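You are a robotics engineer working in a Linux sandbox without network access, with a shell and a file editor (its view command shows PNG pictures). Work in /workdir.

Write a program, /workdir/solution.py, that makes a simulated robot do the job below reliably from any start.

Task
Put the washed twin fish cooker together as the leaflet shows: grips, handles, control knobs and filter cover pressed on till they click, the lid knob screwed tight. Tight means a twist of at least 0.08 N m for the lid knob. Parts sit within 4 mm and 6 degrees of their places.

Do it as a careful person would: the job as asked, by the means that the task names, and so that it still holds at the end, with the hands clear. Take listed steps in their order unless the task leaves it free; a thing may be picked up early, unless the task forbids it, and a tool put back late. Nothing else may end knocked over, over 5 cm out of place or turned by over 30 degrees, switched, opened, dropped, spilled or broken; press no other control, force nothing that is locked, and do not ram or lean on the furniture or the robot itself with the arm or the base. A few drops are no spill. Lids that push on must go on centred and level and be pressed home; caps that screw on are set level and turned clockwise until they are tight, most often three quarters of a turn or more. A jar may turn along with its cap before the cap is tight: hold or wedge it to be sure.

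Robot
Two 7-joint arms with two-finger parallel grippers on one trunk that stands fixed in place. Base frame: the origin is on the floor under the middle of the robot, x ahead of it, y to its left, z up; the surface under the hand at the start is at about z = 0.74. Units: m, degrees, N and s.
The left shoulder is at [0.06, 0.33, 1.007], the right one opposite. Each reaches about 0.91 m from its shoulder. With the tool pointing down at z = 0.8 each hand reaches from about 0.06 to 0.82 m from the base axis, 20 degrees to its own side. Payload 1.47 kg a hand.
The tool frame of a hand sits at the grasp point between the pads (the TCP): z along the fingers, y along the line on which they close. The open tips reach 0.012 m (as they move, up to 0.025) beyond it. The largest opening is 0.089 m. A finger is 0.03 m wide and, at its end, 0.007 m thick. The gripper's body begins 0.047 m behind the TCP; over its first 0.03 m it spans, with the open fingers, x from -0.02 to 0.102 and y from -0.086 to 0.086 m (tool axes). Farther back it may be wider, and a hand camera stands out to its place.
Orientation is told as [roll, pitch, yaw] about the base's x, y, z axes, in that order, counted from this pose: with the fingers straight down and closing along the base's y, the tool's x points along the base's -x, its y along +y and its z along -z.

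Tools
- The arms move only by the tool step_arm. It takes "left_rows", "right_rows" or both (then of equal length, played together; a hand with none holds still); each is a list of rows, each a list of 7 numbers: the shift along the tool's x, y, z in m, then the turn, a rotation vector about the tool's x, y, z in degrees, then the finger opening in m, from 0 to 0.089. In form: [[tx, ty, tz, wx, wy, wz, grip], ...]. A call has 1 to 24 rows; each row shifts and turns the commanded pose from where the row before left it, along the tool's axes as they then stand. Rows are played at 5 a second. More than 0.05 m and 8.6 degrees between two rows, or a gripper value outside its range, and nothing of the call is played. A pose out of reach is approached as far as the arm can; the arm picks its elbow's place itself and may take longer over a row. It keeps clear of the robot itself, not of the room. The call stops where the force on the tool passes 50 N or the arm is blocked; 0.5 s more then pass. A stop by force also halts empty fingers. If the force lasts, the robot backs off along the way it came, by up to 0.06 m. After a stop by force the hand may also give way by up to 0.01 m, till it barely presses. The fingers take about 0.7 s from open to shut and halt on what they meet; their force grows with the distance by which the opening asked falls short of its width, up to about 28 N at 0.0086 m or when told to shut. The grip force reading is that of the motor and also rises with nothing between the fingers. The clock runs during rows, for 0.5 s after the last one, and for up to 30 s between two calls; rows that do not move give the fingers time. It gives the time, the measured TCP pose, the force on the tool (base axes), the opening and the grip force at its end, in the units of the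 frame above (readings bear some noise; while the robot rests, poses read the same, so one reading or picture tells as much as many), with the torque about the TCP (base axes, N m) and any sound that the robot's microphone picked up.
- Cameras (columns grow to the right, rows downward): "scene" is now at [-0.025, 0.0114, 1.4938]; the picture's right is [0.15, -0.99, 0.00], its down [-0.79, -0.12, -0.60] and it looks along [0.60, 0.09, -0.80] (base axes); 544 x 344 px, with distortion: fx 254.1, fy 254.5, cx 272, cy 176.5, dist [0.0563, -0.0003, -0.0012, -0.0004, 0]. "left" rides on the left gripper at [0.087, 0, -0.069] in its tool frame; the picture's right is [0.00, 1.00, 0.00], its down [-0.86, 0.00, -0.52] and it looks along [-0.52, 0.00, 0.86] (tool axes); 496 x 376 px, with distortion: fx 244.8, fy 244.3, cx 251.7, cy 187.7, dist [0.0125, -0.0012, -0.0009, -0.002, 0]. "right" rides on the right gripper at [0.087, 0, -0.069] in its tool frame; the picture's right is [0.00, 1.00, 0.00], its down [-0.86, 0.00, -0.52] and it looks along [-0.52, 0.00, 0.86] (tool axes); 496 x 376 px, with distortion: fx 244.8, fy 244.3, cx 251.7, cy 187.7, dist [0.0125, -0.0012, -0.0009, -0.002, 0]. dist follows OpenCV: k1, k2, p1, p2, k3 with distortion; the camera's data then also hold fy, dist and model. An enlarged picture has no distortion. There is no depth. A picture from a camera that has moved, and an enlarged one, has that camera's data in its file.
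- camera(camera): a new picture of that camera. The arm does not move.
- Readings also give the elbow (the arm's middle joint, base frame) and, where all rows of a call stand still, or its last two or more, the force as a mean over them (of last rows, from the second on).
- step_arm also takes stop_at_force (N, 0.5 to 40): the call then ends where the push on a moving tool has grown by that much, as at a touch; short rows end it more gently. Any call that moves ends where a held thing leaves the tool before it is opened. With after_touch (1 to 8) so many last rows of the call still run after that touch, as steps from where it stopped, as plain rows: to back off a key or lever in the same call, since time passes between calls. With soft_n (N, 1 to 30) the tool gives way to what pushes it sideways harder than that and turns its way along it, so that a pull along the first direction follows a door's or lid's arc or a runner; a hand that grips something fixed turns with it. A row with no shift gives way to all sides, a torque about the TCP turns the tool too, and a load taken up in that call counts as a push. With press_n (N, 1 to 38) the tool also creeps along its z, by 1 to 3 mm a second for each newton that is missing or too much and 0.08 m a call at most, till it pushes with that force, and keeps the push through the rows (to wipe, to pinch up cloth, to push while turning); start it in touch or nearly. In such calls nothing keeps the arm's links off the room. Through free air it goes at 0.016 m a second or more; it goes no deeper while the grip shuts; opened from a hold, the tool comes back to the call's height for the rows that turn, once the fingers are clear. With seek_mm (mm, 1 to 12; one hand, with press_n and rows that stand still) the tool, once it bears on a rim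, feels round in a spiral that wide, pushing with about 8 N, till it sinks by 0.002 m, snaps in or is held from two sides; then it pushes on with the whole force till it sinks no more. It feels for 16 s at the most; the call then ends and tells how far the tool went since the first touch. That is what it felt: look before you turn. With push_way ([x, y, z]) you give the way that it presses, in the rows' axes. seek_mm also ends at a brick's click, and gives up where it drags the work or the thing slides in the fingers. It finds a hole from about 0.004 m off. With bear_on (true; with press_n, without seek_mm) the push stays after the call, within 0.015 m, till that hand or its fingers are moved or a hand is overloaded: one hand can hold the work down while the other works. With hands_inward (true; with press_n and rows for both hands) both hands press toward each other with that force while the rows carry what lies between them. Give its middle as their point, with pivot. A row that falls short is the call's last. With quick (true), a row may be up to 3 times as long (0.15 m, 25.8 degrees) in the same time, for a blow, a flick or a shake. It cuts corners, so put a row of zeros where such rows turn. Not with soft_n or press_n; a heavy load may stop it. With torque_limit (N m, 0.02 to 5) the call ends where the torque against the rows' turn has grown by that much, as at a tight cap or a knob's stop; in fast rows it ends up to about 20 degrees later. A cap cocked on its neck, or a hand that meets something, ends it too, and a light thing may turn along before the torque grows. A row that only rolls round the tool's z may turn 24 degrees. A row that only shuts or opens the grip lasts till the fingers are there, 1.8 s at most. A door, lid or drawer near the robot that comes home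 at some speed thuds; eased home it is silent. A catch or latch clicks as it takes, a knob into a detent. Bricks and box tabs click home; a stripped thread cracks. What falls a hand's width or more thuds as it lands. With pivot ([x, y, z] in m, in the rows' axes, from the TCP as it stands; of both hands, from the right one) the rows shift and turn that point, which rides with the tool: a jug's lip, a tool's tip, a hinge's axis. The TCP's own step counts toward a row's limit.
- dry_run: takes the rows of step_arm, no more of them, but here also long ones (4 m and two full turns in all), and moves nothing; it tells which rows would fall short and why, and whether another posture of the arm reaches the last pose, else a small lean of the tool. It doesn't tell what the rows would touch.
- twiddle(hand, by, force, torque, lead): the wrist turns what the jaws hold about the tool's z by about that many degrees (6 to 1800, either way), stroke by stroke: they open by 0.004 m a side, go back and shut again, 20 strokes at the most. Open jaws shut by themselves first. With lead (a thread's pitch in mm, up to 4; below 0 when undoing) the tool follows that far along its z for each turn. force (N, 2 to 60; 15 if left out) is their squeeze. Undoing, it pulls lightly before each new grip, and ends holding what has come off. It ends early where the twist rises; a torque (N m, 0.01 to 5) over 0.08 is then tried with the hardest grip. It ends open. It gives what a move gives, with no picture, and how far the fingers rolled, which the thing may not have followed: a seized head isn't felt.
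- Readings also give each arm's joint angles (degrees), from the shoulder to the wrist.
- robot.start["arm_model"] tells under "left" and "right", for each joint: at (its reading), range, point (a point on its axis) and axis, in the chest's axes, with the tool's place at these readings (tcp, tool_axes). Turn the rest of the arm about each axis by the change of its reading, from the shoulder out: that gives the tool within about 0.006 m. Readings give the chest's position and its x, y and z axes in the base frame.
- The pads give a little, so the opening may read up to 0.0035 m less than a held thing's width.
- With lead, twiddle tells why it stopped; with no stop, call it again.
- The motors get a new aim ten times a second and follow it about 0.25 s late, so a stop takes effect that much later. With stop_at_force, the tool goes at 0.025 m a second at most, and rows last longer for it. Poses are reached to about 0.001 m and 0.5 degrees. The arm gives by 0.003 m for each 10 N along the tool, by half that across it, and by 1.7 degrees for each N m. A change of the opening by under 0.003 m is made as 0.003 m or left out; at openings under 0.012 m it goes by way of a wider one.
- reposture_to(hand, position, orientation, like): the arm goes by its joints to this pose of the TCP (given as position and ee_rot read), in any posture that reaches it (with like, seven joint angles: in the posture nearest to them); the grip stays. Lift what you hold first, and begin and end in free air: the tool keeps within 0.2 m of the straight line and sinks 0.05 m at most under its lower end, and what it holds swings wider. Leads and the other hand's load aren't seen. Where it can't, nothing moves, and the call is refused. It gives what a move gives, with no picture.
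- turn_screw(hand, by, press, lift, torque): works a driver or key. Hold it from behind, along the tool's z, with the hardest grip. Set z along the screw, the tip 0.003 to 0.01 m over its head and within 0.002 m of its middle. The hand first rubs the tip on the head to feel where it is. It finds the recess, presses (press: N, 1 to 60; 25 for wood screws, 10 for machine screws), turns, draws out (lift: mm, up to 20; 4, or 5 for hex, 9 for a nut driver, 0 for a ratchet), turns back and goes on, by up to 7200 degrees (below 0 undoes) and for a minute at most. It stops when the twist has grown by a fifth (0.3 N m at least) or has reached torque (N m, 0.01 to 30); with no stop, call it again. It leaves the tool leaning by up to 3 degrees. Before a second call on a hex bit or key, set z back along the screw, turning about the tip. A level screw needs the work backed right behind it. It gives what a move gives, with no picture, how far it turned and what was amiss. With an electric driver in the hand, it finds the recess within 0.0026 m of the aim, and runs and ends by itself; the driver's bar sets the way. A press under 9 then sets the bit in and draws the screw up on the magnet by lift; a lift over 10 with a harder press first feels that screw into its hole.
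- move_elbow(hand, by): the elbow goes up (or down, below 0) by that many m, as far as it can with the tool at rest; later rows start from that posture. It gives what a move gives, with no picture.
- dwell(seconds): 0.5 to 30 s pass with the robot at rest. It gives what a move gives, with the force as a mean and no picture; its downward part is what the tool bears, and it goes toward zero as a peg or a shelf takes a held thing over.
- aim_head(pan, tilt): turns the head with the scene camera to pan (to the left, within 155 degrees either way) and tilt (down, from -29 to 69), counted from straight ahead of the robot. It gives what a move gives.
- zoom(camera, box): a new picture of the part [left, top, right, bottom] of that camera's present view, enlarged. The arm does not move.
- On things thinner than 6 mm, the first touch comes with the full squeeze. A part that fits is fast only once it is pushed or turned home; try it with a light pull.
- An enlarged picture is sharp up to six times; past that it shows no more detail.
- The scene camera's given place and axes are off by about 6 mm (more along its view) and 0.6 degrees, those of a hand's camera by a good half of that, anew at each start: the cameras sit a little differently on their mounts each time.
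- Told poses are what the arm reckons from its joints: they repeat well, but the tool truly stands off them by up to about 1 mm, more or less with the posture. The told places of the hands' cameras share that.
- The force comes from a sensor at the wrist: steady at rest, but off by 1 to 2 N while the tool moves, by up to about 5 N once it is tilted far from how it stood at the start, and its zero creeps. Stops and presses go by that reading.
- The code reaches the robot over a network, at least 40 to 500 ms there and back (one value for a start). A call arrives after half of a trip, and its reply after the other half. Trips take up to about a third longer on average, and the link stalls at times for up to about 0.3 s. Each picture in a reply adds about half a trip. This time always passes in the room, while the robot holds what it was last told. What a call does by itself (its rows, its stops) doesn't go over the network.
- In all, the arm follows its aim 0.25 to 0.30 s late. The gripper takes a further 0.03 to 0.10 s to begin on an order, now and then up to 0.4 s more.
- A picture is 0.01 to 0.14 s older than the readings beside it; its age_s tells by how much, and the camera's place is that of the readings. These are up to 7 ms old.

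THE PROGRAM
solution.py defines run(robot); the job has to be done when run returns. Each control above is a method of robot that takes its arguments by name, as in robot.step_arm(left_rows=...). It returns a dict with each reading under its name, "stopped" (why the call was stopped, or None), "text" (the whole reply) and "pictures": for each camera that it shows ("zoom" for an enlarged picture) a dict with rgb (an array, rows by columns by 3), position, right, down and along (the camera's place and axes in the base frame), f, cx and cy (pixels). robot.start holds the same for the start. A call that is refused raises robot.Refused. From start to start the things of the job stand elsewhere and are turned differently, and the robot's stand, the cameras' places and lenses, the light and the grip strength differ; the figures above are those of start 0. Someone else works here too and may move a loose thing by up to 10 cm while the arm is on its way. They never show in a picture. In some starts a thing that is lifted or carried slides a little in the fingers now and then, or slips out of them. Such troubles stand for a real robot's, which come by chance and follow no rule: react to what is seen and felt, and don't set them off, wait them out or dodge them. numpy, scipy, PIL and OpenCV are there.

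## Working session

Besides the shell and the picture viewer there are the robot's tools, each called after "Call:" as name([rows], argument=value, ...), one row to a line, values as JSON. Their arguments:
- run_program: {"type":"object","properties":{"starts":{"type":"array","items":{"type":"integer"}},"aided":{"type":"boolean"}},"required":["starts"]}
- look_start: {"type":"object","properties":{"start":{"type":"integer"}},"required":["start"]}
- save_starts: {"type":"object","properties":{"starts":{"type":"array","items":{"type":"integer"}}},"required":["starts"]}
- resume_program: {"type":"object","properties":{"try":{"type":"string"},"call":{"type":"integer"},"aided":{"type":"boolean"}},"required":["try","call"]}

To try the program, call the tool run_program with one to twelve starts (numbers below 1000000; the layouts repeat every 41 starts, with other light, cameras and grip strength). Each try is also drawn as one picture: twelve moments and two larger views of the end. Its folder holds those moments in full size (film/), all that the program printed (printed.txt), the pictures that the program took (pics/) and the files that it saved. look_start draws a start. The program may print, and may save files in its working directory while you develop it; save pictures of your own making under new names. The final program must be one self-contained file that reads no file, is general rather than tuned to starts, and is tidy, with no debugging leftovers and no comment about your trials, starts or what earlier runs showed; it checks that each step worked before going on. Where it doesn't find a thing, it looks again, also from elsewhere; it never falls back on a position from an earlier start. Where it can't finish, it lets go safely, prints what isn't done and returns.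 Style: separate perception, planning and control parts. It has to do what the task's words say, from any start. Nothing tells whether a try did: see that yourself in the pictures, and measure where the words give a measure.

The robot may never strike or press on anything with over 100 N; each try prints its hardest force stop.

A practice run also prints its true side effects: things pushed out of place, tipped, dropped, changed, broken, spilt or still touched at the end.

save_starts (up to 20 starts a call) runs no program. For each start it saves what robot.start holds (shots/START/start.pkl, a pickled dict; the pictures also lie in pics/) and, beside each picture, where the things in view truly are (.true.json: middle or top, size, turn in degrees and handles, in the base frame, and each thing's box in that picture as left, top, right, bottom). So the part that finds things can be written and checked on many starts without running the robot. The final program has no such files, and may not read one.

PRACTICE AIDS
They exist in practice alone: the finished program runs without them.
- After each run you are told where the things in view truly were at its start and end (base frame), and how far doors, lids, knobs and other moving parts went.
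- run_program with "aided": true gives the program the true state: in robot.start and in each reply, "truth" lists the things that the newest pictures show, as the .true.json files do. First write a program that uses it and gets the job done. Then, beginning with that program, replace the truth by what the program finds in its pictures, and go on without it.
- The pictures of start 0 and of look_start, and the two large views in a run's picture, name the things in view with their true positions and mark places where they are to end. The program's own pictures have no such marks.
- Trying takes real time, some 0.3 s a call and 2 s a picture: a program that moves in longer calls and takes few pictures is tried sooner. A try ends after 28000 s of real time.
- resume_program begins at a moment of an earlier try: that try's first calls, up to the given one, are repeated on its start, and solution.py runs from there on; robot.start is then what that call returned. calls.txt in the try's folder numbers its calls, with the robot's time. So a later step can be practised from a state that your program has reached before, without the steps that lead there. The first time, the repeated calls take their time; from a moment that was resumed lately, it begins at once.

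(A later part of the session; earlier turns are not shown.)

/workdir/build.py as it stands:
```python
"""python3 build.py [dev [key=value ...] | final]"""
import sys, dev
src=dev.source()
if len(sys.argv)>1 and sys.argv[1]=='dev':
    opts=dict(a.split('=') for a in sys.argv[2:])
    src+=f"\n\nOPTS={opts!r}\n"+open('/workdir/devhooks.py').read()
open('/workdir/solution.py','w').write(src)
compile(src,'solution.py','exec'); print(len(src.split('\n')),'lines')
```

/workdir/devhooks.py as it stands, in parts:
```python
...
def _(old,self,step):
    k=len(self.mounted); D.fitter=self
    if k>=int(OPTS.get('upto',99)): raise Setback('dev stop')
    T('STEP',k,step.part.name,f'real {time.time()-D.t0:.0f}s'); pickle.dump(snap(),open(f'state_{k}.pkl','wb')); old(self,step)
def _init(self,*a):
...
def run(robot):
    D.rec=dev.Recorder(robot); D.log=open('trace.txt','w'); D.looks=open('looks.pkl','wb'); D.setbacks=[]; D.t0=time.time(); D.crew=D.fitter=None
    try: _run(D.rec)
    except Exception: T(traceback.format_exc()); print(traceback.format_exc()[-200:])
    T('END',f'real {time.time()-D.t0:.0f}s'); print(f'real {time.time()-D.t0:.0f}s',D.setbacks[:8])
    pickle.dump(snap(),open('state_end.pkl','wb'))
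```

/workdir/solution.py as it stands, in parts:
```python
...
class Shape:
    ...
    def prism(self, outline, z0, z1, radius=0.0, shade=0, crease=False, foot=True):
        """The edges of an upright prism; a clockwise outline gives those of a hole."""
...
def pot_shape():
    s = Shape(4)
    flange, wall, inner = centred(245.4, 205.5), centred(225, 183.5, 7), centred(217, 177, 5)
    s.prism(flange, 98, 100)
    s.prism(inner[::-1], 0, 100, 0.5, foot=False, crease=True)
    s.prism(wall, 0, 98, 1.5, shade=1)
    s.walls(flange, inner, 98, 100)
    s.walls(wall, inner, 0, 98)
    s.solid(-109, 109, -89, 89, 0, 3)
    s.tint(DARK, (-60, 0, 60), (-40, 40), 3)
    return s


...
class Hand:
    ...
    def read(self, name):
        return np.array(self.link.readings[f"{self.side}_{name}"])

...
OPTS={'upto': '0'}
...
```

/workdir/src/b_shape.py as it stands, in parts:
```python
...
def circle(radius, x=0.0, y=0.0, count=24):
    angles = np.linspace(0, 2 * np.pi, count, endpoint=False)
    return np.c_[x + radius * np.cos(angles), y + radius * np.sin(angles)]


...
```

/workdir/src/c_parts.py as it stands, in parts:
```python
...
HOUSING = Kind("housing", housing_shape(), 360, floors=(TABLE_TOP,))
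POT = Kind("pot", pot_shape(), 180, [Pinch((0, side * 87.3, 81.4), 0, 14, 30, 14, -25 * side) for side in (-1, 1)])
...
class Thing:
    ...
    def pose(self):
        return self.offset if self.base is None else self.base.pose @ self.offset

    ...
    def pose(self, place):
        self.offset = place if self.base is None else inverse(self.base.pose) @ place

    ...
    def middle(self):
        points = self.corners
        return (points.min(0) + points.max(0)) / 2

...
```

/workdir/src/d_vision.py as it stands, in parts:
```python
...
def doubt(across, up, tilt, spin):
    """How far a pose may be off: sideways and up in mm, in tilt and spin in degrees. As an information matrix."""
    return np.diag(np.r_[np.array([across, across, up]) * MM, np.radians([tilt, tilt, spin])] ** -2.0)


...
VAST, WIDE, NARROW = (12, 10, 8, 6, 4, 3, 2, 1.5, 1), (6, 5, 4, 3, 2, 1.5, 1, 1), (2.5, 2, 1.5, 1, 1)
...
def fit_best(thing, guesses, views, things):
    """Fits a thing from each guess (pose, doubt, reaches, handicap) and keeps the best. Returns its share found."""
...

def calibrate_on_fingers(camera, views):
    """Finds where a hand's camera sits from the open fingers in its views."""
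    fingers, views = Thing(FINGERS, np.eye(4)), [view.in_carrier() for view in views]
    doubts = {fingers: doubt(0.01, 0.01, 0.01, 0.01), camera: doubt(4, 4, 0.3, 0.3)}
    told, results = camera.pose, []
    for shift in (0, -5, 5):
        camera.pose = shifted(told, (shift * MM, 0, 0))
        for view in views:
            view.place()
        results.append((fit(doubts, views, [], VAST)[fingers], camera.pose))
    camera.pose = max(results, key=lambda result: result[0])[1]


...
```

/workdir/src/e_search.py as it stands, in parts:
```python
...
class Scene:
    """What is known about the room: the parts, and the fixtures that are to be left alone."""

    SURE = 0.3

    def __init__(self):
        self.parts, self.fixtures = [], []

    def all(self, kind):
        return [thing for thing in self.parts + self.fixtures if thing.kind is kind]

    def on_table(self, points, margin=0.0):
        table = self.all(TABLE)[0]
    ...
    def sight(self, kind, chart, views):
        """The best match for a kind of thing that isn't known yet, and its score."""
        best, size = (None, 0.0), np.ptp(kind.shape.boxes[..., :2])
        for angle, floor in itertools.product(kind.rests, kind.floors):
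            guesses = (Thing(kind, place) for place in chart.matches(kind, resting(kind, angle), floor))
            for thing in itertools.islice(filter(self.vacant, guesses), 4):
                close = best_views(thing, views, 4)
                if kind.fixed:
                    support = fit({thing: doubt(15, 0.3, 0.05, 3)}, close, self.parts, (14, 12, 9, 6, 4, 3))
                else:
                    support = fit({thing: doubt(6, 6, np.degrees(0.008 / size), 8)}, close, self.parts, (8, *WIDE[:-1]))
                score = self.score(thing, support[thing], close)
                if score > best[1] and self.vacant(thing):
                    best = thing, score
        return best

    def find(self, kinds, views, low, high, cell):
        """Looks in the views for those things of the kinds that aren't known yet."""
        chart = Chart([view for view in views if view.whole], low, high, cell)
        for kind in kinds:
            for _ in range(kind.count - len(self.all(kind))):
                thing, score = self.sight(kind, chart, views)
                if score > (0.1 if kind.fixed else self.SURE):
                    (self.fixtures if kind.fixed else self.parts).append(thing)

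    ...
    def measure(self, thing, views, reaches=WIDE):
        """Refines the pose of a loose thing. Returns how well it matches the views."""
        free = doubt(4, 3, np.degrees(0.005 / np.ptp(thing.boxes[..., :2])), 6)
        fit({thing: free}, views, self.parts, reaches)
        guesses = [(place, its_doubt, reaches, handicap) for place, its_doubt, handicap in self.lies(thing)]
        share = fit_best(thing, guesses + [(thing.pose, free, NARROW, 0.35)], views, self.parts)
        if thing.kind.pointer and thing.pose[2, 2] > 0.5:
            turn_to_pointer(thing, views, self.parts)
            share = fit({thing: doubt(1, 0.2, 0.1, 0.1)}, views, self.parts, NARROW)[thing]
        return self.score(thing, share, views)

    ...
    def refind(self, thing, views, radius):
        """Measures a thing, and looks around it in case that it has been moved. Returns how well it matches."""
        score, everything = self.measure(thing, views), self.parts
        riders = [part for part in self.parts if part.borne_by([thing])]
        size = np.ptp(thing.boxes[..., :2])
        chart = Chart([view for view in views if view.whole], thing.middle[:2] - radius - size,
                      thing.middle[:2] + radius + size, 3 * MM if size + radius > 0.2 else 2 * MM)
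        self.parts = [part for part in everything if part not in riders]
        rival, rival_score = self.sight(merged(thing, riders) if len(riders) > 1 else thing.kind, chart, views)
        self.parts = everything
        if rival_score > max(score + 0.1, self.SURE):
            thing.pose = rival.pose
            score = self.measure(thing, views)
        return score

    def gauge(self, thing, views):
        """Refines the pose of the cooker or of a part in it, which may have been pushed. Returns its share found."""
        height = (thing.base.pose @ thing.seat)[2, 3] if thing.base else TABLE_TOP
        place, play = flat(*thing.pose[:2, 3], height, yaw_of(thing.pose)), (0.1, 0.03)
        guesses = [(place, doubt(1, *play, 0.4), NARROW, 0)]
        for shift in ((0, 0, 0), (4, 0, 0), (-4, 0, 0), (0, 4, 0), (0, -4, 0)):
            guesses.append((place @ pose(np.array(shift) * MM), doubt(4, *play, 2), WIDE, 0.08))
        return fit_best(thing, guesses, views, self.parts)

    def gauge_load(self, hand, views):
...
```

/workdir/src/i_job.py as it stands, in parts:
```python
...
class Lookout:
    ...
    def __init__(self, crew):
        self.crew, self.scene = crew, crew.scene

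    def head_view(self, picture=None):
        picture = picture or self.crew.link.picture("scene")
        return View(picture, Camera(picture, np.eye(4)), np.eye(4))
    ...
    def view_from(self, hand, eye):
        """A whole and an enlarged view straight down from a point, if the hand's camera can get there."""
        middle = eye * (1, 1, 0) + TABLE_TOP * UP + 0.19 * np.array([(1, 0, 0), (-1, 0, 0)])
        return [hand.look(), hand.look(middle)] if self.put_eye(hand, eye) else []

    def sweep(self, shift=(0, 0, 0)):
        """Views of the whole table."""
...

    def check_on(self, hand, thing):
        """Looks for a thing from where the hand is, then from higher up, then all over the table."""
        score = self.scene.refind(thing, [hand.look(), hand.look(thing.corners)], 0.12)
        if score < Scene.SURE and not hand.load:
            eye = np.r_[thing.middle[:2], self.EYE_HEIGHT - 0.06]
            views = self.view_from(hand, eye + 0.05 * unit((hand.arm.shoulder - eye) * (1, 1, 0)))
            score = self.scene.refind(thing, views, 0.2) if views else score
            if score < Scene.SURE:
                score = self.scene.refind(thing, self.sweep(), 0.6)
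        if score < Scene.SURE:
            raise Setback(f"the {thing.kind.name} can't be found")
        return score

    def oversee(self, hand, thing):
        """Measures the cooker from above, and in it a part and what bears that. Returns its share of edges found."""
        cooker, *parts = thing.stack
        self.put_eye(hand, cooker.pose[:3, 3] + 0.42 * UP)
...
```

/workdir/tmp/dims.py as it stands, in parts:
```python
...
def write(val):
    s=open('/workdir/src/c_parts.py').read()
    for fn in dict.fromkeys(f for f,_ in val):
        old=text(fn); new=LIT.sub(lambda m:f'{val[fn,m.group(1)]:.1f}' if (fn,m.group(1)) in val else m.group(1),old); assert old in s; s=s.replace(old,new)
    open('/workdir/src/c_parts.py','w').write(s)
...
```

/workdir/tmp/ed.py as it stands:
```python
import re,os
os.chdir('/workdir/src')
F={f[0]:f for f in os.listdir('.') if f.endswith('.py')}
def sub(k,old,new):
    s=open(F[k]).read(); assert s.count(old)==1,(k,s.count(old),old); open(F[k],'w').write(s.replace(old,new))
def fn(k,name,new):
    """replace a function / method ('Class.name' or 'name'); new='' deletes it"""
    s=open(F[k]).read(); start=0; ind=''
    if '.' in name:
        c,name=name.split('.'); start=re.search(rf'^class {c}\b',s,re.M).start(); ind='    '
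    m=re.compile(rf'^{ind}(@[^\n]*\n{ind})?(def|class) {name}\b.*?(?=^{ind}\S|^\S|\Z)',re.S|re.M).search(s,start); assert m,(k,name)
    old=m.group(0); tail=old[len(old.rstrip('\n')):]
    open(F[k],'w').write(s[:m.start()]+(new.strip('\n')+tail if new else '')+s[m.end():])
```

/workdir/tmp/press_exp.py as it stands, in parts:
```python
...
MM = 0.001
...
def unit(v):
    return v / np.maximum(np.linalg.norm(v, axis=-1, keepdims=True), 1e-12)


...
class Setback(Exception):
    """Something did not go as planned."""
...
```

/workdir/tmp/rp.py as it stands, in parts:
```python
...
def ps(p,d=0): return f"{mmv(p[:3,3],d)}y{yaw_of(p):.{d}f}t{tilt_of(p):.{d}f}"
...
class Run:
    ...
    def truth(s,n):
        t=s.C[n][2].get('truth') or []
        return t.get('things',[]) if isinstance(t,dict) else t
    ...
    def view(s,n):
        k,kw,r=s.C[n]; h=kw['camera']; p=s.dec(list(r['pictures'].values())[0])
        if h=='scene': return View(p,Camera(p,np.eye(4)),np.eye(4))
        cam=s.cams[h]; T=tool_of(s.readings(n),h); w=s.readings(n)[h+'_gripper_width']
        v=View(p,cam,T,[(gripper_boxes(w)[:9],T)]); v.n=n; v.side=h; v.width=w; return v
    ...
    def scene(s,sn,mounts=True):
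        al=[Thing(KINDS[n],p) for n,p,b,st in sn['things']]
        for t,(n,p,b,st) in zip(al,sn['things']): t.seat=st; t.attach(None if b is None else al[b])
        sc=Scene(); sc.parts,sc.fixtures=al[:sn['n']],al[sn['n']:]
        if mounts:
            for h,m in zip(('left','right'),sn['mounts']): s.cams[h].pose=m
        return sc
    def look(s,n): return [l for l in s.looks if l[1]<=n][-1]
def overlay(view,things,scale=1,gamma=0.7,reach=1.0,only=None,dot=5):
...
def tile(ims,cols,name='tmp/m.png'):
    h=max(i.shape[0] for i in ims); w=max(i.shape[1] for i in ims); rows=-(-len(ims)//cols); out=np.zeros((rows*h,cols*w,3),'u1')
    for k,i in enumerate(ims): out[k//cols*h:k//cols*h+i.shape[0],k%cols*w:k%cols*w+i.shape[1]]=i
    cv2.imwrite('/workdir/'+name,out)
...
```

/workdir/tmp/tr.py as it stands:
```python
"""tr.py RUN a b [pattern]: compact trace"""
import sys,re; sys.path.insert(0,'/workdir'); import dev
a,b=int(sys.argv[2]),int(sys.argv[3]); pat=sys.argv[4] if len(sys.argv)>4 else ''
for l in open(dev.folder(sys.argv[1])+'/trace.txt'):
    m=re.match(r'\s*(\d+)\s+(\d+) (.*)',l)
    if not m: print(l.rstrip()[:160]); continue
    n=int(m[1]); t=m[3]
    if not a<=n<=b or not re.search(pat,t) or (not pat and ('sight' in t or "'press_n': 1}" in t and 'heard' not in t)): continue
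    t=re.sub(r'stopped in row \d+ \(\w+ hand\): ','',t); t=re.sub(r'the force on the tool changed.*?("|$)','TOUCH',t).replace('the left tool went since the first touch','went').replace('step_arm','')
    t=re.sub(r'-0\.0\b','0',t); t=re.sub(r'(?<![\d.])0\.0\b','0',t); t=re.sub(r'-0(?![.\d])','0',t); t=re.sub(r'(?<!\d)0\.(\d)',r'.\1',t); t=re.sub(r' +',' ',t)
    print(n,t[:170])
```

```bash
cd /workdir/tmp && cat > e4.py <<'E'
from ed import *
sub('e',"itertools.islice(filter(self.vacant, guesses), 4)","itertools.islice(filter(self.vacant, guesses), 4 if size > 0.1 else 8)")
sub('d','''def calibrate_on_fingers(''','''def beside(place):
    """Poses a little to each side, from which a fit can get past a like edge next to the right one."""
    return [place @ pose((*shift, 0)) for shift in circle(4 * MM, count=4)]


def calibrate_on_fingers(''')
sub('e','''        share = fit_best(thing, guesses + [(thing.pose, free, NARROW, 0.35)], views, self.parts)
''','''        fit_best(thing, guesses + [(thing.pose, free, NARROW, 0.35)], views, self.parts)
        sliding = doubt(3, 0.1, 0.1, 2)
        guesses = [(place, sliding, NARROW, 0.02) for place in beside(thing.pose)]
        share = fit_best(thing, guesses + [(thing.pose, sliding, NARROW, 0)], views, self.parts)
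''')
sub('e','''        guesses = [(place, doubt(1, *play, 0.4), NARROW, 0)]
        for shift in ((0, 0, 0), (4, 0, 0), (-4, 0, 0), (0, 4, 0), (0, -4, 0)):
            guesses.append((place @ pose(np.array(shift) * MM), doubt(4, *play, 2), WIDE, 0.08))
        return fit_best(thing, guesses, views, self.parts)
''','''        guesses = [(guess, doubt(4, *play, 2), WIDE, 0.08) for guess in (place, *beside(place))]
        return fit_best(thing, guesses + [(place, doubt(1, *play, 0.4), NARROW, 0)], views, self.parts)
''')
sub('e',"    SURE = 0.3\n","    LIKELY, SURE = 0.3, 0.45\n")
sub('e',"0.1 if kind.fixed else self.SURE","0.1 if kind.fixed else self.LIKELY")
sub('e',"max(score + 0.1, self.SURE)","max(score + 0.1, self.LIKELY)")
fn('i','Lookout.check_on','''
    def check_on(self, hand, thing):
        """Looks for a thing from where the hand is, then from higher up, then all over the table."""
        enough = Scene.LIKELY if thing in self.sought or thing.kind is HOUSING else Scene.SURE
        score = self.scene.refind(thing, [hand.look(), hand.look(thing.corners)], 0.12)
        if score < enough and not hand.load:
            eye = np.r_[thing.middle[:2], self.EYE_HEIGHT - 0.06]
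            views = self.view_from(hand, eye + 0.05 * unit((hand.arm.shoulder - eye) * (1, 1, 0)))
            score = self.scene.refind(thing, views, 0.2) if views else score
            if score < Scene.SURE:
                score = self.scene.refind(thing, self.sweep(), 0.6)
            self.sought.add(thing)
        if score < Scene.LIKELY:
            raise Setback(f"the {thing.kind.name} can't be found")
        return score
''')
sub('i',"""        self.crew, self.scene = crew, crew.scene

""","""        self.crew, self.scene = crew, crew.scene
        self.sought = set()

""")
E
python e4.py; grep -n "SURE" ../src/*; cat plantest.py both.sh; cat ../src/g_plan.py
```

```text
../src/e_search.py:123:    LIKELY, SURE = 0.3, 0.45
../src/i_job.py:116:        enough = Scene.LIKELY if thing in self.sought or thing.kind is HOUSING else Scene.SURE
../src/i_job.py:122:            if score < Scene.SURE:
import sys,pickle,time; sys.path.insert(0,'/workdir')
exec(open('/workdir/tmp/load.py').read())
for f in ('f_arm','g_plan'): exec(compile(open(f'/workdir/src/{f}.py').read(),f,'exec'))
FX=pickle.load(open('/workdir/tmp/fixtures.pkl','rb'))
class FH:
    def __init__(s,st,side,sw):
        s.side=side; s.arm=Arm(st,side,sw); s.load=None; s.width=0.089
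        az,r,h,lean=(35,0.5,0.15,20) if side=='left' else (12,0.45,0.55,90)
        s.home=s.arm.facing_out(s.arm.shoulder+turn(UP,az)@(r,0,h),lean)
        s.pose=s.home; s.joints=s.arm.solve(s.home)[0][0]
def make(n,rest=None):
    st=pickle.load(open(f'/workdir/shots/{n}/start.pkl','rb'))
    S=Scene(); tp=FX[n][0][1]; tx,ty=tp[:2,3]; tp=flat(tx,ty,tp[2,3])
    S.fixtures=[Thing(TABLE,tp),Thing(WALL,tp),Thing(WIDE_MAT,flat(tx-.165,ty+.425,.74)),Thing(WIDE_MAT,flat(tx-.165,ty-.42,.74)),Thing(NARROW_MAT,flat(tx+.095,ty-.42,.74)),
        Thing(LEAFLET,flat(tx+0.28,ty-0.35,0.74,-90)@resting(LEAFLET,60))]
    for k,p,t in truth(n):
        th=Thing(k,p); S.parts.append(th)
    for th in S.parts:
        if th.kind is not HOUSING: th.pose=raised(th.pose,S.floors([th.pose],th.boxes)[0][0]-th.pose[2,3])
    if not S.all(COVER):
        for dy in (-0.57,-0.5,-0.43,-0.36):
            c=Thing(COVER,flat(tx+0.1,ty+dy,.748,n*37))
            if min(np.linalg.norm(c.middle-o.middle) for o in S.parts)>0.085: break
        else: c=Thing(COVER,flat(tx+0.2,ty-0.1,.74,0))
        S.parts.append(c)
    if not S.all(WHITE_KNOB): S.parts.append(Thing(WHITE_KNOB,flat(.3,.9,.748,n*37)))
    S.parts.append(Thing(LID_KNOB,flat(tx+0.1+0.07*(n in (11,16)),ty-0.665,.74,n*53)@resting(LID_KNOB,LID_KNOB.rests[n%3] if rest is None else rest)))
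    S.fixtures.append(Thing(STAND,S.all(HEATER)[0].pose))
    return S,[FH(st,'left',(0,15,-15)),FH(st,'right',(20,35,5))]
def descr(plan,thing):
    t=thing.pose@plan.grasp.hold; u=plan.place@plan.grasp.hold
    return f"{plan.hand.side[0]} {'FINAL' if plan.final else 'pass' if plan.taken_by else 'stage'} hold={(plan.grasp.hold[:3,3]/MM).round().tolist()} yaw={round(yaw_of(plan.grasp.hold))} tilt={round(180-tilt_of(t))}/{round(180-tilt_of(u))} open={plan.opening/MM:.0f}/{plan.grasp.width/MM:.0f} from={thing.pose[:2,3].round(2).tolist()} to={plan.place[:2,3].round(2).tolist()}"
def simulate(n,verbose=True,rest=None):
    S,H=make(n,rest); P=Planner(S,H); done=[]; stats=[]
    for step in STEPS:
        base=[t for t in done if t.kind is step.base][step.which] if step.base is not HOUSING else S.all(HOUSING)[0]
        seat=base.pose@pose(np.array(step.seat)*MM)
        thing=min([t for t in S.all(step.part) if t not in done],key=lambda t:np.linalg.norm(t.middle-H[0].arm.shoulder))
        code=''
        for k in range(4):
            t0=time.time()
            try: plan=P.transfer(thing,step,seat,k==0)
            except Setback as e:
                print(n,'  !!',step.part.name,e,thing.pose[:3,3].round(3),round(time.time()-t0,1)); code+='!'; thing.pose=seat; break
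            if verbose: print(f'{step.part.name[:10]:10s}',descr(plan,thing),f'{time.time()-t0:.1f}s')
            h=plan.hand
            r=Router(h.arm,Space(P.bodies(h)),plan.opening).route(h.joints,h.pose,thing.pose@plan.grasp.hold@pose((0,0,-0.045)))
            if not r: print(n,'  no route to',step.part.name)
            thing.pose=plan.place; code+=h.side[0].upper() if plan.final else 'p' if plan.taken_by else h.side[0]
            if plan.final: thing.pose=raised(thing.pose,-step.drop*MM); break
            if plan.taken_by:
                h=P.other(h); t0=time.time(); h.pose=thing.pose@plan.taken_by.hold; h.joints=h.arm.solve(h.pose)[0][0]; thing.attach(h)
                plan=P.standing(h,thing,[(0,plan.taken_by,0.05)],step,P.seatings(thing,step,seat))
                thing.attach(None); h.pose=h.home; h.joints=h.arm.solve(h.home)[0][0]
                if not plan: print(n,'  !! no staging after pass'); thing.pose=seat; break
                if verbose: print('           ',descr(plan,thing),f'{time.time()-t0:.1f}s')
                thing.pose=plan.place; code+=h.side[0]
        thing.attach(base); done.append(thing); stats.append(code)
    print(n,'housing',S.all(HOUSING)[0].pose[:2,3].round(2),round(yaw_of(S.all(HOUSING)[0].pose)),' '.join(stats))
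if __name__=='__main__':
    if 0:
        for k in PARTS[1:]:
            t=time.time(); g=grasps_of(k); b=sorted([x for x in g if x.hold[2,2]<-0.999 or x.pinch.slant],key=lambda x:x.cost)
            print(k.name,len(g),round(time.time()-t,2),[((x.hold[:3,3]/MM).round(1).tolist(),round(x.cost,1)) for x in b[:5:2]])
    for n in sys.argv[1:]: simulate(int(n),len(sys.argv)==2)
cd /workdir; python3 tmp/plantest.py 0 1 2 3 4 5 6 7 8 9 > tmp/o1.txt 2>&1 &
python3 tmp/plantest.py 10 11 12 13 14 15 16 17 18 19 > tmp/o2.txt 2>&1; wait; cat tmp/o1.txt tmp/o2.txt


@dataclass
class Leg:
    """A stretch of a route: tool poses and postures, gone through by rows or in a swing of the joints."""
    tools: np.ndarray
    joints: np.ndarray
    swing: bool = False


class Router:
    """Finds routes for a hand with a given opening and load, which is (boxes, pose in the tool's frame)."""

    MARGIN, TIGHT, ELBOW_MARGIN = 0.014, 0.002, 0.012
    SWING_HEIGHT, CEILING = 1.02, 1.16

    def __init__(self, arm, space, opening, load=None):
        self.arm, self.space, self.boxes, self.load = arm, space, gripper_boxes(opening), load
        self.pivot = apply(load[1], corners(load[0])).mean((0, 1)) if load else np.zeros(3)

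    def clearance(self, tools, enough):
        result = self.space.clearance(tools, self.boxes, enough)
        return np.minimum(result, self.space.clearance(tools @ self.load[1], self.load[0], enough)) if self.load else result

    def elbow_room(self, joints):
        return self.space.distance(self.arm.balls(joints)).min(1) - Arm.BALL

    def _passable(self, joints, start):
        """Whether the arm keeps its limits and its distance, or at least gets no nearer to anything than it is."""
        room = min(self.ELBOW_MARGIN, self.elbow_room(start)[0] - 2 * MM)
        return (self.arm.allows(joints) | ~self.arm.allows(start)).all() and self.elbow_room(joints).min() >= room

    def _glide(self, joints, tools, margin):
        if self.clearance(tools, max(margin, 0) + MM).min() < margin:
            return None
        postures = self.arm.track(joints, tools)
        arrives = gap(self.arm.tools(postures[-1])[0], tools[-1])[0] < 3 * MM
        return Leg(tools, postures) if arrives and self._passable(postures, joints) else None

    def _chain(self, joints, stretches):
        legs = []
        for tools, margin in stretches:
            leg = self._glide(legs[-1].joints[-1] if legs else joints, tools, margin)
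            if leg is None:
                return None
            legs.append(leg)
        return legs

    def _margin_at(self, tool):
        return min(self.clearance(tool, self.MARGIN)[0] - 0.5 * MM, self.TIGHT)

    def reachable(self, tools, *ends):
        spare = min(0.012, *self.arm.solve(np.array(ends))[1]) - 1e-4
        return self.arm.within_reach(tools, self.pivot, spare)

    def straight(self, joints, start, goal):
        tools = np.array([*self.reachable(between(start, goal), start, goal)[:-1], goal])
        return self._chain(joints, [(tools, min(self._margin_at(start), self._margin_at(goal)))])

    def _lift(self, start, goal, height, inset=0.0):
        """The tops over start and goal, and the stretches up from the one and down to the other.

        An inset moves the tops toward the robot's middle, away from the wall.
        """
        tops, ways = [], []
        for end in (start, goal):
            rise = max(height - end[2, 3], 0)
            knee = raised(end, min(rise, 0.07))
            tops.append(shifted(raised(end, rise), (0, -np.sign(end[1, 3]) * inset * (rise > 0.1), 0)))
            ways.append(np.array([end, *self.reachable([*between(end, knee), *between(knee, tops[-1])], start, goal)]))
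        return tops, (ways[0][1:], self._margin_at(start)), (ways[1][::-1], self._margin_at(goal))

    def by_rows(self, joints, start, goal):
        """Up, across as low as it is safe, and down."""
        for height in np.arange(min(max(start[2, 3] + 0.02, goal[2, 3]), self.CEILING - MM), self.CEILING, 0.015):
            tops, up, down = self._lift(start, goal, height)
            across = self.reachable(self.arm.arc(*tops), start, goal)
            if self.clearance(across, self.MARGIN).min() >= self.MARGIN:
                return self._chain(joints, [up, (across, self.TIGHT), down])
        return None

    def _swing(self, start, goal):
        joints = np.linspace(start, goal, int(np.abs(goal - start).max() / 4) + 2)
        tools = self.arm.tools(joints)
        gaps = self.clearance(tools, 2 * self.MARGIN)
        clear = gaps.min() >= max(min(gaps[0], gaps[-1]) - 3 * MM, self.TIGHT) and self._passable(joints, start)
        return Leg(tools, joints, True) if clear else None

    def by_swing(self, joints, start, goal):
        """Up, over by the joints, which sets the posture anew, and down."""
        for rise, inset in ((0, 0), (0, 0.12), (0.07, 0)):
            _, up, down = self._lift(start, goal, self.SWING_HEIGHT + rise, inset)
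            first = self._chain(joints, [up])
            if first is None:
                continue
            risen = first[0].joints[-1]
            for swivel in self.arm.swivels:
                posture = self.arm.solve(down[0][0], swivel)[0][0]
                last = self.arm.allows(posture) and self._chain(posture, [down])
                if not last:
                    continue
                vias = [np.r_[via[:6], (risen[6] + posture[6]) / 2] for via in self.arm.vias]
                for stops in [[risen, posture]] + [[risen, via, posture] for via in vias]:
                    swings = [self._swing(a, b) for a, b in itertools.pairwise(stops)]
                    if all(swings):
                        swings[-1].tools[-1] = down[0][0]
                        return first + swings + last
        return None

    def route(self, joints, start, goal):
        """The legs from start to goal, or None. The last leg comes down from above the goal."""
        distance, angle = gap(start, goal)
        sideways = np.linalg.norm((start - goal)[:2, 3])
        ways = [self.by_rows, self.by_swing] if self.load or distance < 0.1 else [self.by_swing, self.by_rows]
        if angle < 45 and sideways < 0.01 + 0.8 * abs(start[2, 3] - goal[2, 3]) and sideways < 0.08:
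            ways.insert(0, self.straight)
        return next(filter(None, (way(joints, start, goal) for way in ways)), None)


@dataclass(eq=False)
class Grasp:
    """The tool's pose in a thing's frame. Askew pads don't lie flat on its faces."""
    hold: np.ndarray
    width: float
    cost: float
    pinch: Pinch
    askew: bool

    @property
    def seated(self):
        """The hold when the thing is in its seat."""
        return rolled_holds(self)[-1] if self.pinch.slant else self.hold


@functools.cache
def grasps_of(kind):
    """All the ways to take a kind of thing by its pinches."""
    result, itself = [], Space([(kind.shape.boxes, np.eye(4))])
    for pinch in kind.pinches:
        frame = flat(*np.array(pinch.centre) * MM, pinch.yaw) @ pose(rotation=turn((1, 0, 0), pinch.slant))
        xs, zs = np.meshgrid(np.linspace(-0.45, 0.45, 7) * pinch.length, np.linspace(-0.48, 0.48, 20) * pinch.height)
        pitches = (0,) if pinch.slant else (-5, 5, *range(-180, 180, 10))
        for roll in (0,) if pinch.slant or pinch.length < 10 else (0, -12, 12):
            width = (pinch.width + pinch.height * np.sin(np.radians(abs(roll)))) * MM
            found = []
            for pitch, flip in itertools.product(pitches, (0, 180)):
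                sine, cosine = np.sin(np.radians(pitch)), np.cos(np.radians(pitch))
                aside, ahead = xs * cosine - zs * sine, -xs * sine - zs * cosine
                tool = frame @ pose(rotation=turn((0, 1, 0), pitch) @ turn((1, 0, 0), roll) @ turn(UP, flip)) @ DOWN
                for bite in [7] if pinch.slant else np.arange(-12, max(ahead.max() + 2, 7), 2):
                    covered = ((np.abs(aside) < 15) & (ahead < bite)).mean()
                    if covered > 0.25:
                        cost = 3 * (1 - covered) + 1.5 * bool(roll) + 0.02 * np.linalg.norm(
                            np.subtract(pinch.centre, kind.pinches[0].centre)[:2]) * (not pinch.slant)
                        found.append(Grasp(tool @ pose((0, 0, bite * MM - tip_reach(width))), width, cost, pinch, bool(roll)))
            gaps = itself.clearance([grasp.hold for grasp in found], gripper_boxes(width + 4 * MM), 2 * MM)
            result += [grasp for grasp, room in zip(found, gaps) if room > 1.2 * MM or pinch.slant]
    return result


def about_flange(grasp, angle):
    """A turn about the edge of the flange that a slanted pinch holds, which lowers the far side."""
    side = np.sign(grasp.pinch.centre[1])
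    return about(np.array([0, side * 103, 98]) * MM, turn((1, 0, 0), side * angle))


def rolled_holds(grasp):
    """The holds that the tool passes through as it rolls a slanted pinch upright."""
    return np.array([about_flange(grasp, angle) @ grasp.hold for angle in np.linspace(0, abs(grasp.pinch.slant), 6)])


@dataclass
class Transfer:
    """A plan to take a thing with a hand and to set it down in a place, or to pass it to the other hand."""
    hand: object
    grasp: Grasp
    opening: float
    place: np.ndarray
    final: bool = False
    taken_by: Grasp = None


class Planner:
    """Chooses hands, grasps and places from what is known of the scene."""

    HOVER = 0.045

    def __init__(self, scene, hands):
        self.scene, self.hands = scene, hands

    def other(self, hand):
        return self.hands[self.hands[0] is hand]

    def bodies(self, hand, without=None, parked=True):
        """What is in a hand's way, with the other arm parked or as it is."""
        result = [(thing.boxes, thing.pose) for thing in self.scene.parts + self.scene.fixtures
                  if not thing.borne_by([without])]
        result += [(np.array([[(-0.06, -0.06, -0.4), (0.06, 0.06, 0.07)]]), pose(each.arm.shoulder)) for each in self.hands]
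        other = self.other(hand)
        joints = other.arm.solve(other.home)[0] if parked else other.joints
        balls = other.arm.balls(joints)[0]
        return result + [(np.stack([balls - 0.05, balls + 0.05], 1), np.eye(4)),
                         (gripper_boxes(other.width), other.home if parked else other.pose)]

    def router(self, hand):
        load = hand.load and (hand.load.boxes, hand.load.offset)
        return Router(hand.arm, Space(self.bodies(hand, hand.load, False)), hand.width, load)

    def rate(self, hand, thing, place, grasps, rise=0.01, holds=None):
        """What each grasp costs with the thing in a place (inf if it won't do), and the best opening for it."""
        tools = place @ np.reshape([grasp.hold for grasp in grasps] if holds is None else holds, (-1, 4, 4))
        costs, openings = np.full(len(grasps), np.inf), np.zeros(len(grasps))
        tilts = np.degrees(np.arccos(np.clip(-tools[:, 2, 2], -1, 1)))
        usable = np.flatnonzero(tilts < 76)
        if not len(usable):
            return costs, openings
        lifted = tools[usable].copy()
        lifted[:, 2, 3] += rise
        joints, slacks = hand.arm.solve(lifted)
        costs[usable] = np.where(hand.arm.allows(joints) & (slacks > 3 * MM), (tilts[usable] / 30) ** 2
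                                 + ramp(slacks, 0.02, 0) + 1.5 * ramp(np.abs(joints[:, 6]), 120, 167), np.inf)
        bodies = self.bodies(hand, thing)
        around, with_thing = Space(bodies), Space(bodies + [(thing.boxes, place)])
        widths = np.array([grasp.width for grasp in grasps])
        for width in set(widths):
            group = np.flatnonzero(np.isfinite(costs) & (widths == width))
            if len(group):
                shut = around.clearance(tools[group], gripper_boxes(width), 3 * MM)
                costs[group] += np.where(shut > 1.2 * MM, ramp(shut, 3 * MM, 0) * 2, np.inf)
            group = group[np.isfinite(costs[group])]
            if len(group):
                choices = np.unique(np.minimum(width + np.array([5, 8, 13, 22]) * MM, WIDEST))
                way_in = tools[group, None] @ np.array([pose((0, 0, -back)) for back in (0, 0.02, self.HOVER)])
                gaps = np.array([with_thing.clearance(way_in, gripper_boxes(opening), 6 * MM).reshape(-1, 3).min(1)
                                 for opening in choices])
                best = (np.minimum(gaps, 3 * MM) + 0.3 * gaps + 0.01 * choices[:, None]).argmax(0)
                room, openings[group] = gaps[best, np.arange(len(group))], choices[best]
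                costs[group] += np.where(room > 1.2 * MM, ramp(room, 3 * MM, 0) * 2
                                         + ramp(openings[group] - width, 13 * MM, 3 * MM), np.inf)
        usable = np.flatnonzero(np.isfinite(costs))
        if len(usable):
            room = around.distance(hand.arm.balls(hand.arm.solve(tools[usable])[0])).min(1) - Arm.BALL
            costs[usable] += np.where(room > Router.ELBOW_MARGIN, ramp(room, 0.04, 0), np.inf)
        return costs, openings

    def picks(self, hand, thing, grasps):
        """The grasps that can take the thing where it lies, as (cost, grasp, opening), the best first."""
        costs, openings = self.rate(hand, thing, thing.pose, grasps)
        costs = costs + [grasp.cost + thing.failures(grasp) for grasp in grasps]
        return [(costs[i], grasps[i], openings[i]) for i in np.argsort(costs) if np.isfinite(costs[i])]

    def seatings(self, thing, step, seat):
        """The ways in which the assembling hand can set the thing on its seat, as (cost, grasp, place)."""
        grasps = [grasp for grasp in grasps_of(thing.kind) if not grasp.askew
                  and (step.joint == RESTS or grasp.pinch.centre == thing.kind.pinches[0].centre)
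                  and (step.joint != SCREWS or grasp.hold[2, 2] < -0.999)]
        holds = [grasp.seated for grasp in grasps]
        hand, result = self.hands[0], []
        for yaw in np.arange(0, 360, max(thing.kind.period, 60)):
            place = raised(seat, step.drop * MM) @ flat(0, 0, 0, yaw)
            costs = self.rate(hand, thing, place, grasps, step.hover, holds)[0]
            if thing.kind is POT:
                costs += self.rate(hand, thing, raised(place, step.hover), grasps, 0.07)[0] / 4
            result += [(cost, grasp, place) for cost, grasp in zip(costs, grasps) if np.isfinite(cost)]
        return sorted(result, key=lambda way: way[0] + way[1].cost)

    def can_carry(self, hand, thing, grasp, place):
        """Whether there are routes to the thing and, with it, on to the place."""
        space, start = Space(self.bodies(hand, thing)), thing.pose @ grasp.hold
        router = Router(hand.arm, space, grasp.width, (thing.boxes, inverse(grasp.hold)))
        if thing.base is hand:
            return router.route(hand.joints, start, place @ grasp.hold)
        hover = start @ pose((0, 0, -self.HOVER))
        legs = Router(hand.arm, Space(self.bodies(hand)), min(grasp.width + 0.022, WIDEST)).route(
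            hand.arm.solve(hand.home)[0][0], hand.home, hover)
        return legs and router.route(hand.arm.track(legs[-1].joints[-1], between(hover, start))[-1], start, place @ grasp.hold)

    def direct(self, thing, step, seatings, choosy):
        """A transfer by the assembling hand from where the thing lies to its seat. A choosy one shuns awkward grasps."""
        hand, limit = self.hands[0], 1.5 * seatings[0][0] + seatings[0][1].cost + (3 if choosy else np.inf)
        picks = {grasp: (cost, opening) for cost, grasp, opening in self.picks(hand, thing, list({way[1]: 0 for way in seatings}))}
        ways = [(picks[grasp][0] + 1.5 * cost, grasp, place) for cost, grasp, place in seatings if grasp in picks]
        for cost, grasp, place in sorted(ways, key=lambda way: way[0])[:12]:
            if cost < limit and self.can_carry(hand, thing, grasp, raised(place, step.hover)):
                return Transfer(hand, grasp, picks[grasp][1], place, final=True)
        return None

    def spots(self, hand, thing, rest):
        """Free places on the table within the reach of this hand and the assembling one, the best first."""
        reaches = [self.hands[0].arm.shoulder[:2], hand.arm.shoulder[:2]]
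        grid = [point for point in itertools.product(np.arange(0.2, 0.76, 0.025), np.arange(-0.4, 0.9, 0.025))
                if all(0.26 < np.linalg.norm(point - shoulder) < 0.7 for shoulder in reaches)]
        places = np.array([flat(x, y, MAT_TOP, 0) for x, y in grid])[:, None] @ np.array(
            [flat(0, 0, 0, yaw) for yaw in range(0, 360, 30)])
        points = apply(rest, corners(thing.boxes).reshape(-1, 3))
        places, outline = places.reshape(-1, 4, 4), np.array([[points.min(0), points.max(0)]])
        standing = Space([(other.boxes, other.pose) for other in self.scene.parts + self.scene.fixtures
                          if not other.borne_by([thing]) and other.corners[:, 2].max() > MAT_TOP + 4 * MM])
        room = standing.clearance(places, outline, 0.05)
        feet = corners(outline)[0] @ places[:, :3, :3].transpose(0, 2, 1) + places[:, None, :3, 3]
        free = (room > 0.012) & self.scene.on_table(feet, 0.015).all(1)
        places, room = places[free], room[free]
        if not len(places):
            return places
        depths = self.scene.mat_depths(np.linspace(feet[free, ::2], feet[free, ::2][:, (1, 3, 0, 2)], 6))
        even = (depths.min((0, 2)) > 0.01) | (depths.max((0, 2)) < -0.01)
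        places[:, 2, 3] = np.where(depths.max((0, 2)) > 0, MAT_TOP, TABLE_TOP)
        places = places @ rest
        costs = (3 * np.linalg.norm(places[:, :2, 3] - thing.middle[:2], axis=1) + 2 * ramp(room, 0.05, 0.01)
                 + ~even * 0.15 / np.ptp(outline[..., :2]) - 0.08 * (places[:, :3, :3] * thing.pose[:3, :3]).sum((1, 2))
                 + sum(2 * ramp(np.linalg.norm(places[:, :2, 3] - shoulder, axis=1), 0.58, 0.7) for shoulder in reaches))
        return places[np.argsort(costs)]

    def staging(self, hand, thing, picks, rest, onward, leads_on=lambda: True):
        """A transfer that lays the thing down in the given rest where the assembling hand has an onward grasp."""
        picks = [pick for pick in picks if (rest @ pick[1].hold)[2, 2] < -0.3][:80]
        grasps, tries = [pick[1] for pick in picks], 0
        for place in self.spots(hand, thing, rest)[:500] if picks else ():
            costs = self.rate(hand, thing, place, grasps)[0] + [pick[0] for pick in picks]
            if not np.isfinite(costs.min()) or self.rate(self.hands[0], thing, place, onward)[0].min() > 2.5:
                continue
            _, grasp, opening = picks[costs.argmin()]
            if self.can_carry(hand, thing, grasp, raised(place, 0.02)):
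                with thing.supposed_at(place):
                    if leads_on():
                        return Transfer(hand, grasp, opening, place)
            tries += 1
            if tries > 25:
                break
        return None

    def standing(self, hand, thing, picks, step, seatings):
        """A transfer that stands the thing upright where the assembling hand can take it to its seat."""
        return self.staging(hand, thing, picks, np.eye(4), list({way[1]: 0 for way in seatings})[:30],
                            lambda: self.direct(thing, step, seatings, True))

    def shifting(self, hand, thing, picks):
        """A transfer that lays a toppled thing where it can be taken from its top."""
        rest = pose(-UP * (corners(thing.boxes) @ thing.pose[2, :3]).min(), thing.pose[:3, :3])
        onward = [grasp for grasp in grasps_of(thing.kind) if grasp.hold[2, 2] < -0.75 and (rest @ grasp.hold)[2, 2] < -0.7]
        return self.staging(hand, thing, picks, rest, onward) if onward and tilt_of(rest) > 30 else None

    def passing(self, giver, thing, picks):
        """A transfer that holds an overturned thing out to the other hand, which takes it from its top."""
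        taker = self.other(giver)
        takes = sorted((grasp for grasp in grasps_of(thing.kind) if grasp.hold[2, 2] < -0.98 and not grasp.askew),
                       key=lambda grasp: grasp.cost + 40 * grasp.hold[2, 2])
        across = unit(taker.arm.shoulder - giver.arm.shoulder)
        meeting = (giver.arm.shoulder + taker.arm.shoulder) / 2 + (0.42, 0, 0.07)
        for _, grasp, opening in picks[:30]:
            giving = Space([(gripper_boxes(width), grasp.hold) for width in (grasp.width, grasp.width + 0.012)])
            fitting = [take for take in takes if min(giving.clearance(take.hold, gripper_boxes(width), 4 * MM)[0]
                                                     for width in (take.width, take.width + 0.012)) > 3 * MM]
            for take, spin in itertools.product(fitting[:4], range(0, 360, 30)):
                line = unit(grasp.hold[:3, 2] - take.hold[:3, 2])
                rotation = turn(across, spin) @ Rotation.align_vectors([across], [line])[0].as_matrix()
                place = pose(meeting, rotation)
                if all(self.can_pose(hand, thing, place @ hold @ pose((0, 0, -back)))
                       for hand, hold in ((giver, grasp.hold), (taker, take.hold)) for back in (0, 0.1)):
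                    if self.can_carry(giver, thing, grasp, place):
                        return Transfer(giver, grasp, opening, place, taken_by=take)
        return None

    def can_pose(self, hand, thing, tool):
        joints, slack = hand.arm.solve(tool)
        router = Router(hand.arm, Space(self.bodies(hand, thing)), WIDEST)
        return (slack[0] > 0.02 and hand.arm.allows(joints)[0] and abs(joints[0, 6]) < 130
                and router.clearance(tool, 0.03)[0] > 0.025 and router.elbow_room(joints)[0] > 0.025)

    def transfer(self, thing, step, seat, choosy):
        """The next transfer that brings the thing to its seat, or nearer to it."""
        seatings = self.seatings(thing, step, seat)
        if not seatings:
            raise Setback(f"the seat of the {thing.kind.name} is out of reach")
        plan = None if choosy and tilt_of(thing.pose) > 5 else self.direct(thing, step, seatings, choosy)
        if plan:
            return plan
        options = [(hand, picks) for hand in self.hands if (picks := self.picks(hand, thing, grasps_of(thing.kind)))]
        options.sort(key=lambda option: option[1][0][0])
        for hand, picks in options:
            plan = plan or self.standing(hand, thing, picks, step, seatings)
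        plan = plan or self.direct(thing, step, seatings, False)
        for way, (hand, picks) in itertools.product((self.shifting, self.passing), options):
            plan = plan or way(hand, thing, picks)
        if plan is None:
            raise Setback(f"no hand can take the {thing.kind.name} where it lies")
        return plan
```

```bash
cd /workdir && python tmp/tr.py 027_start4 147 186 | cut -c1-170;  python tmp/tr.py 027_start1 0 999 'STEP 3|STEP 4' | cut -c1-170
```

```text
151  measure pot .60 (523 864 748)y162t0 (1.1 0 -.1)[0 .1 .1] ERR(1 0 0)y0t0/0
157  gripped 14.1 28.3 [-.1, -.4, -.6]
161  load .71 (-3.9 .4 5.0)[-.4 -.2 -.1] ERR(-1 5 -3)y0t0/1
167  > (475.2 126.4 869.7) F [.8, -.7, -1.5] w 14.1 ["TOUCH]
167  landed True (-.4 -1.5 9.3)[1.6 -.1 -.1]
174  gauge housing .71 (0 .1 0)[0 0 0]ERR(0 1 0)y0t0/0
174  gauge pot .90 (-2.1 -.6 0)[0 0 -.1]ERR(0 0 0)y0t0/0 seat (-1.9 -1.1 0)[0 0 -.1]
186  gauge housing .72 (.1 .1 0)[0 0 0]ERR(1 1 0)y0t0/0
186  gauge pot .89 (-.3 -.6 -.6)[-.3 .1 .2]ERR(0 1 0)y0t0/0 seat (-.6 -.3 0)[0 0 .3]
186 STEP 4 heater real 550s
186  plan left FINAL hold (0 88 122)y0t180 tilt 0 open 70/48 to (512 262 772)y-15t0 .3s
160 STEP 3 pot real 428s
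191 STEP 4 heater real 532s
```

```bash
cd /workdir/tmp && python tr.py 027_start1 161 191 | cut -c1-170; cat > g8.py <<'E'
from rp import *
ims=[]
for run in ('027_start4','027_start1'):
    R=Run(run)
    ls=[l for l in R.looks if l[0]=='load pot']; l=ls[0]; n=l[1]; S=R.scene(l[3]); v=R.view(n); g=S.all(POT)[0]
    ims.append(overlay(v,S.parts,1.6,only=[g],dot=7))
    t=[t for t in R.truth(n) if 'pot' in t['name']][0]; print(t, ps(g.pose,1))
tile(ims,2)
E
python g8.py
```

```text
165  measure pot .67 (470 772 748)y102t0 (-.2 .7 .1)[-.1 .1 -.2] ERR(0 1 0)y0t0/0
172  gripped 13.6 28.0 [-1.2, -.4, -.1]
176  load .59 (0 0 0)[0 0 0] ERR(2 0 0)y0t0/0
182  > (604.2 324.2 890.4) F [-1.8, -2.9, -4.5] w 14.4 ["TOUCH]
183  > {'press_n': 8, 'seek_mm': 5} (605.6 327.0 868.2) F [-.4, -.2, -2.2] w 14.0 ['went: [.0013, .0028, -.0221]', 'it sank and bears again, or is held from two sides; th
184  landed True (.2 -.6 10.7)[2.2 1.0 -.7]
191  gauge housing .79 (.3 -.1 0)[0 0 -.1]ERR(0 0 0)y0t0/0
191  gauge pot .91 (-1.1 -.2 0)[0 0 -.5]ERR(1 0 0)y0t0/0 seat (.9 .5 0)[0 0 -.5]
191 STEP 4 heater real 532s
191  plan left FINAL hold (0 88 122)y180t180 tilt 0 open 70/48 to (561 196 772)y161t0 .3s
{'name': 'enamel oil pot', 'centre': [0.501, 0.218, 0.961], 'size': [0.246, 0.206, 0.1], 'yaw': -15.0, 'tilt': 1, 'foot_top_z': [0.908, 1.014]} (499.5 222.2 908.0)y165.2t0.4
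{'name': 'enamel oil pot', 'centre': [0.574, 0.237, 0.963], 'size': [0.246, 0.206, 0.1], 'yaw': -18.0, 'tilt': 0, 'foot_top_z': [0.913, 1.013]} (575.8 236.7 912.9)y-18.1t0.1
```

View /workdir/tmp/m.png

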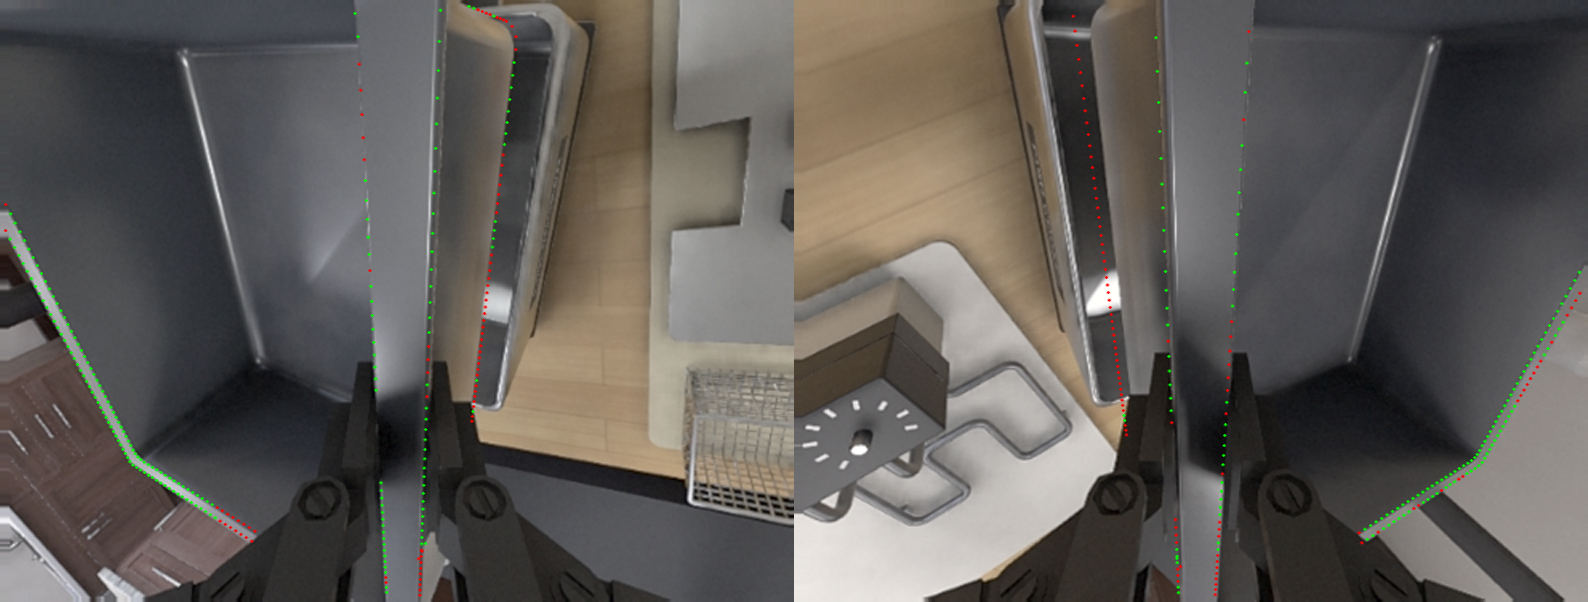

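```bash
cd /workdir/tmp && cat > e4.py <<'E'
from ed import *
sub('c',"    s.prism(wall, 0, 98, 1.5, shade=1)\n","")
E
python e4.py; cd .. && sed -i 's/^def run(robot):\n    D.rec/XX/' devhooks.py && python - <<'E'
s=open('/workdir/devhooks.py').read()
s=s.replace("    if k>=int(OPTS.get('upto',99)): raise Setback('dev stop')\n","    if k>=int(OPTS.get('upto',99)): raise KeyError('dev stop')\n")
s=s.replace("print(traceback.format_exc()[-200:])","print(traceback.format_exc()[-100:])")
open('/workdir/devhooks.py','w').write(s)
E
python build.py dev secs=4200 cap=12 && cp solution.py tmp/sol_029.py
```

```text
2457 lines
```

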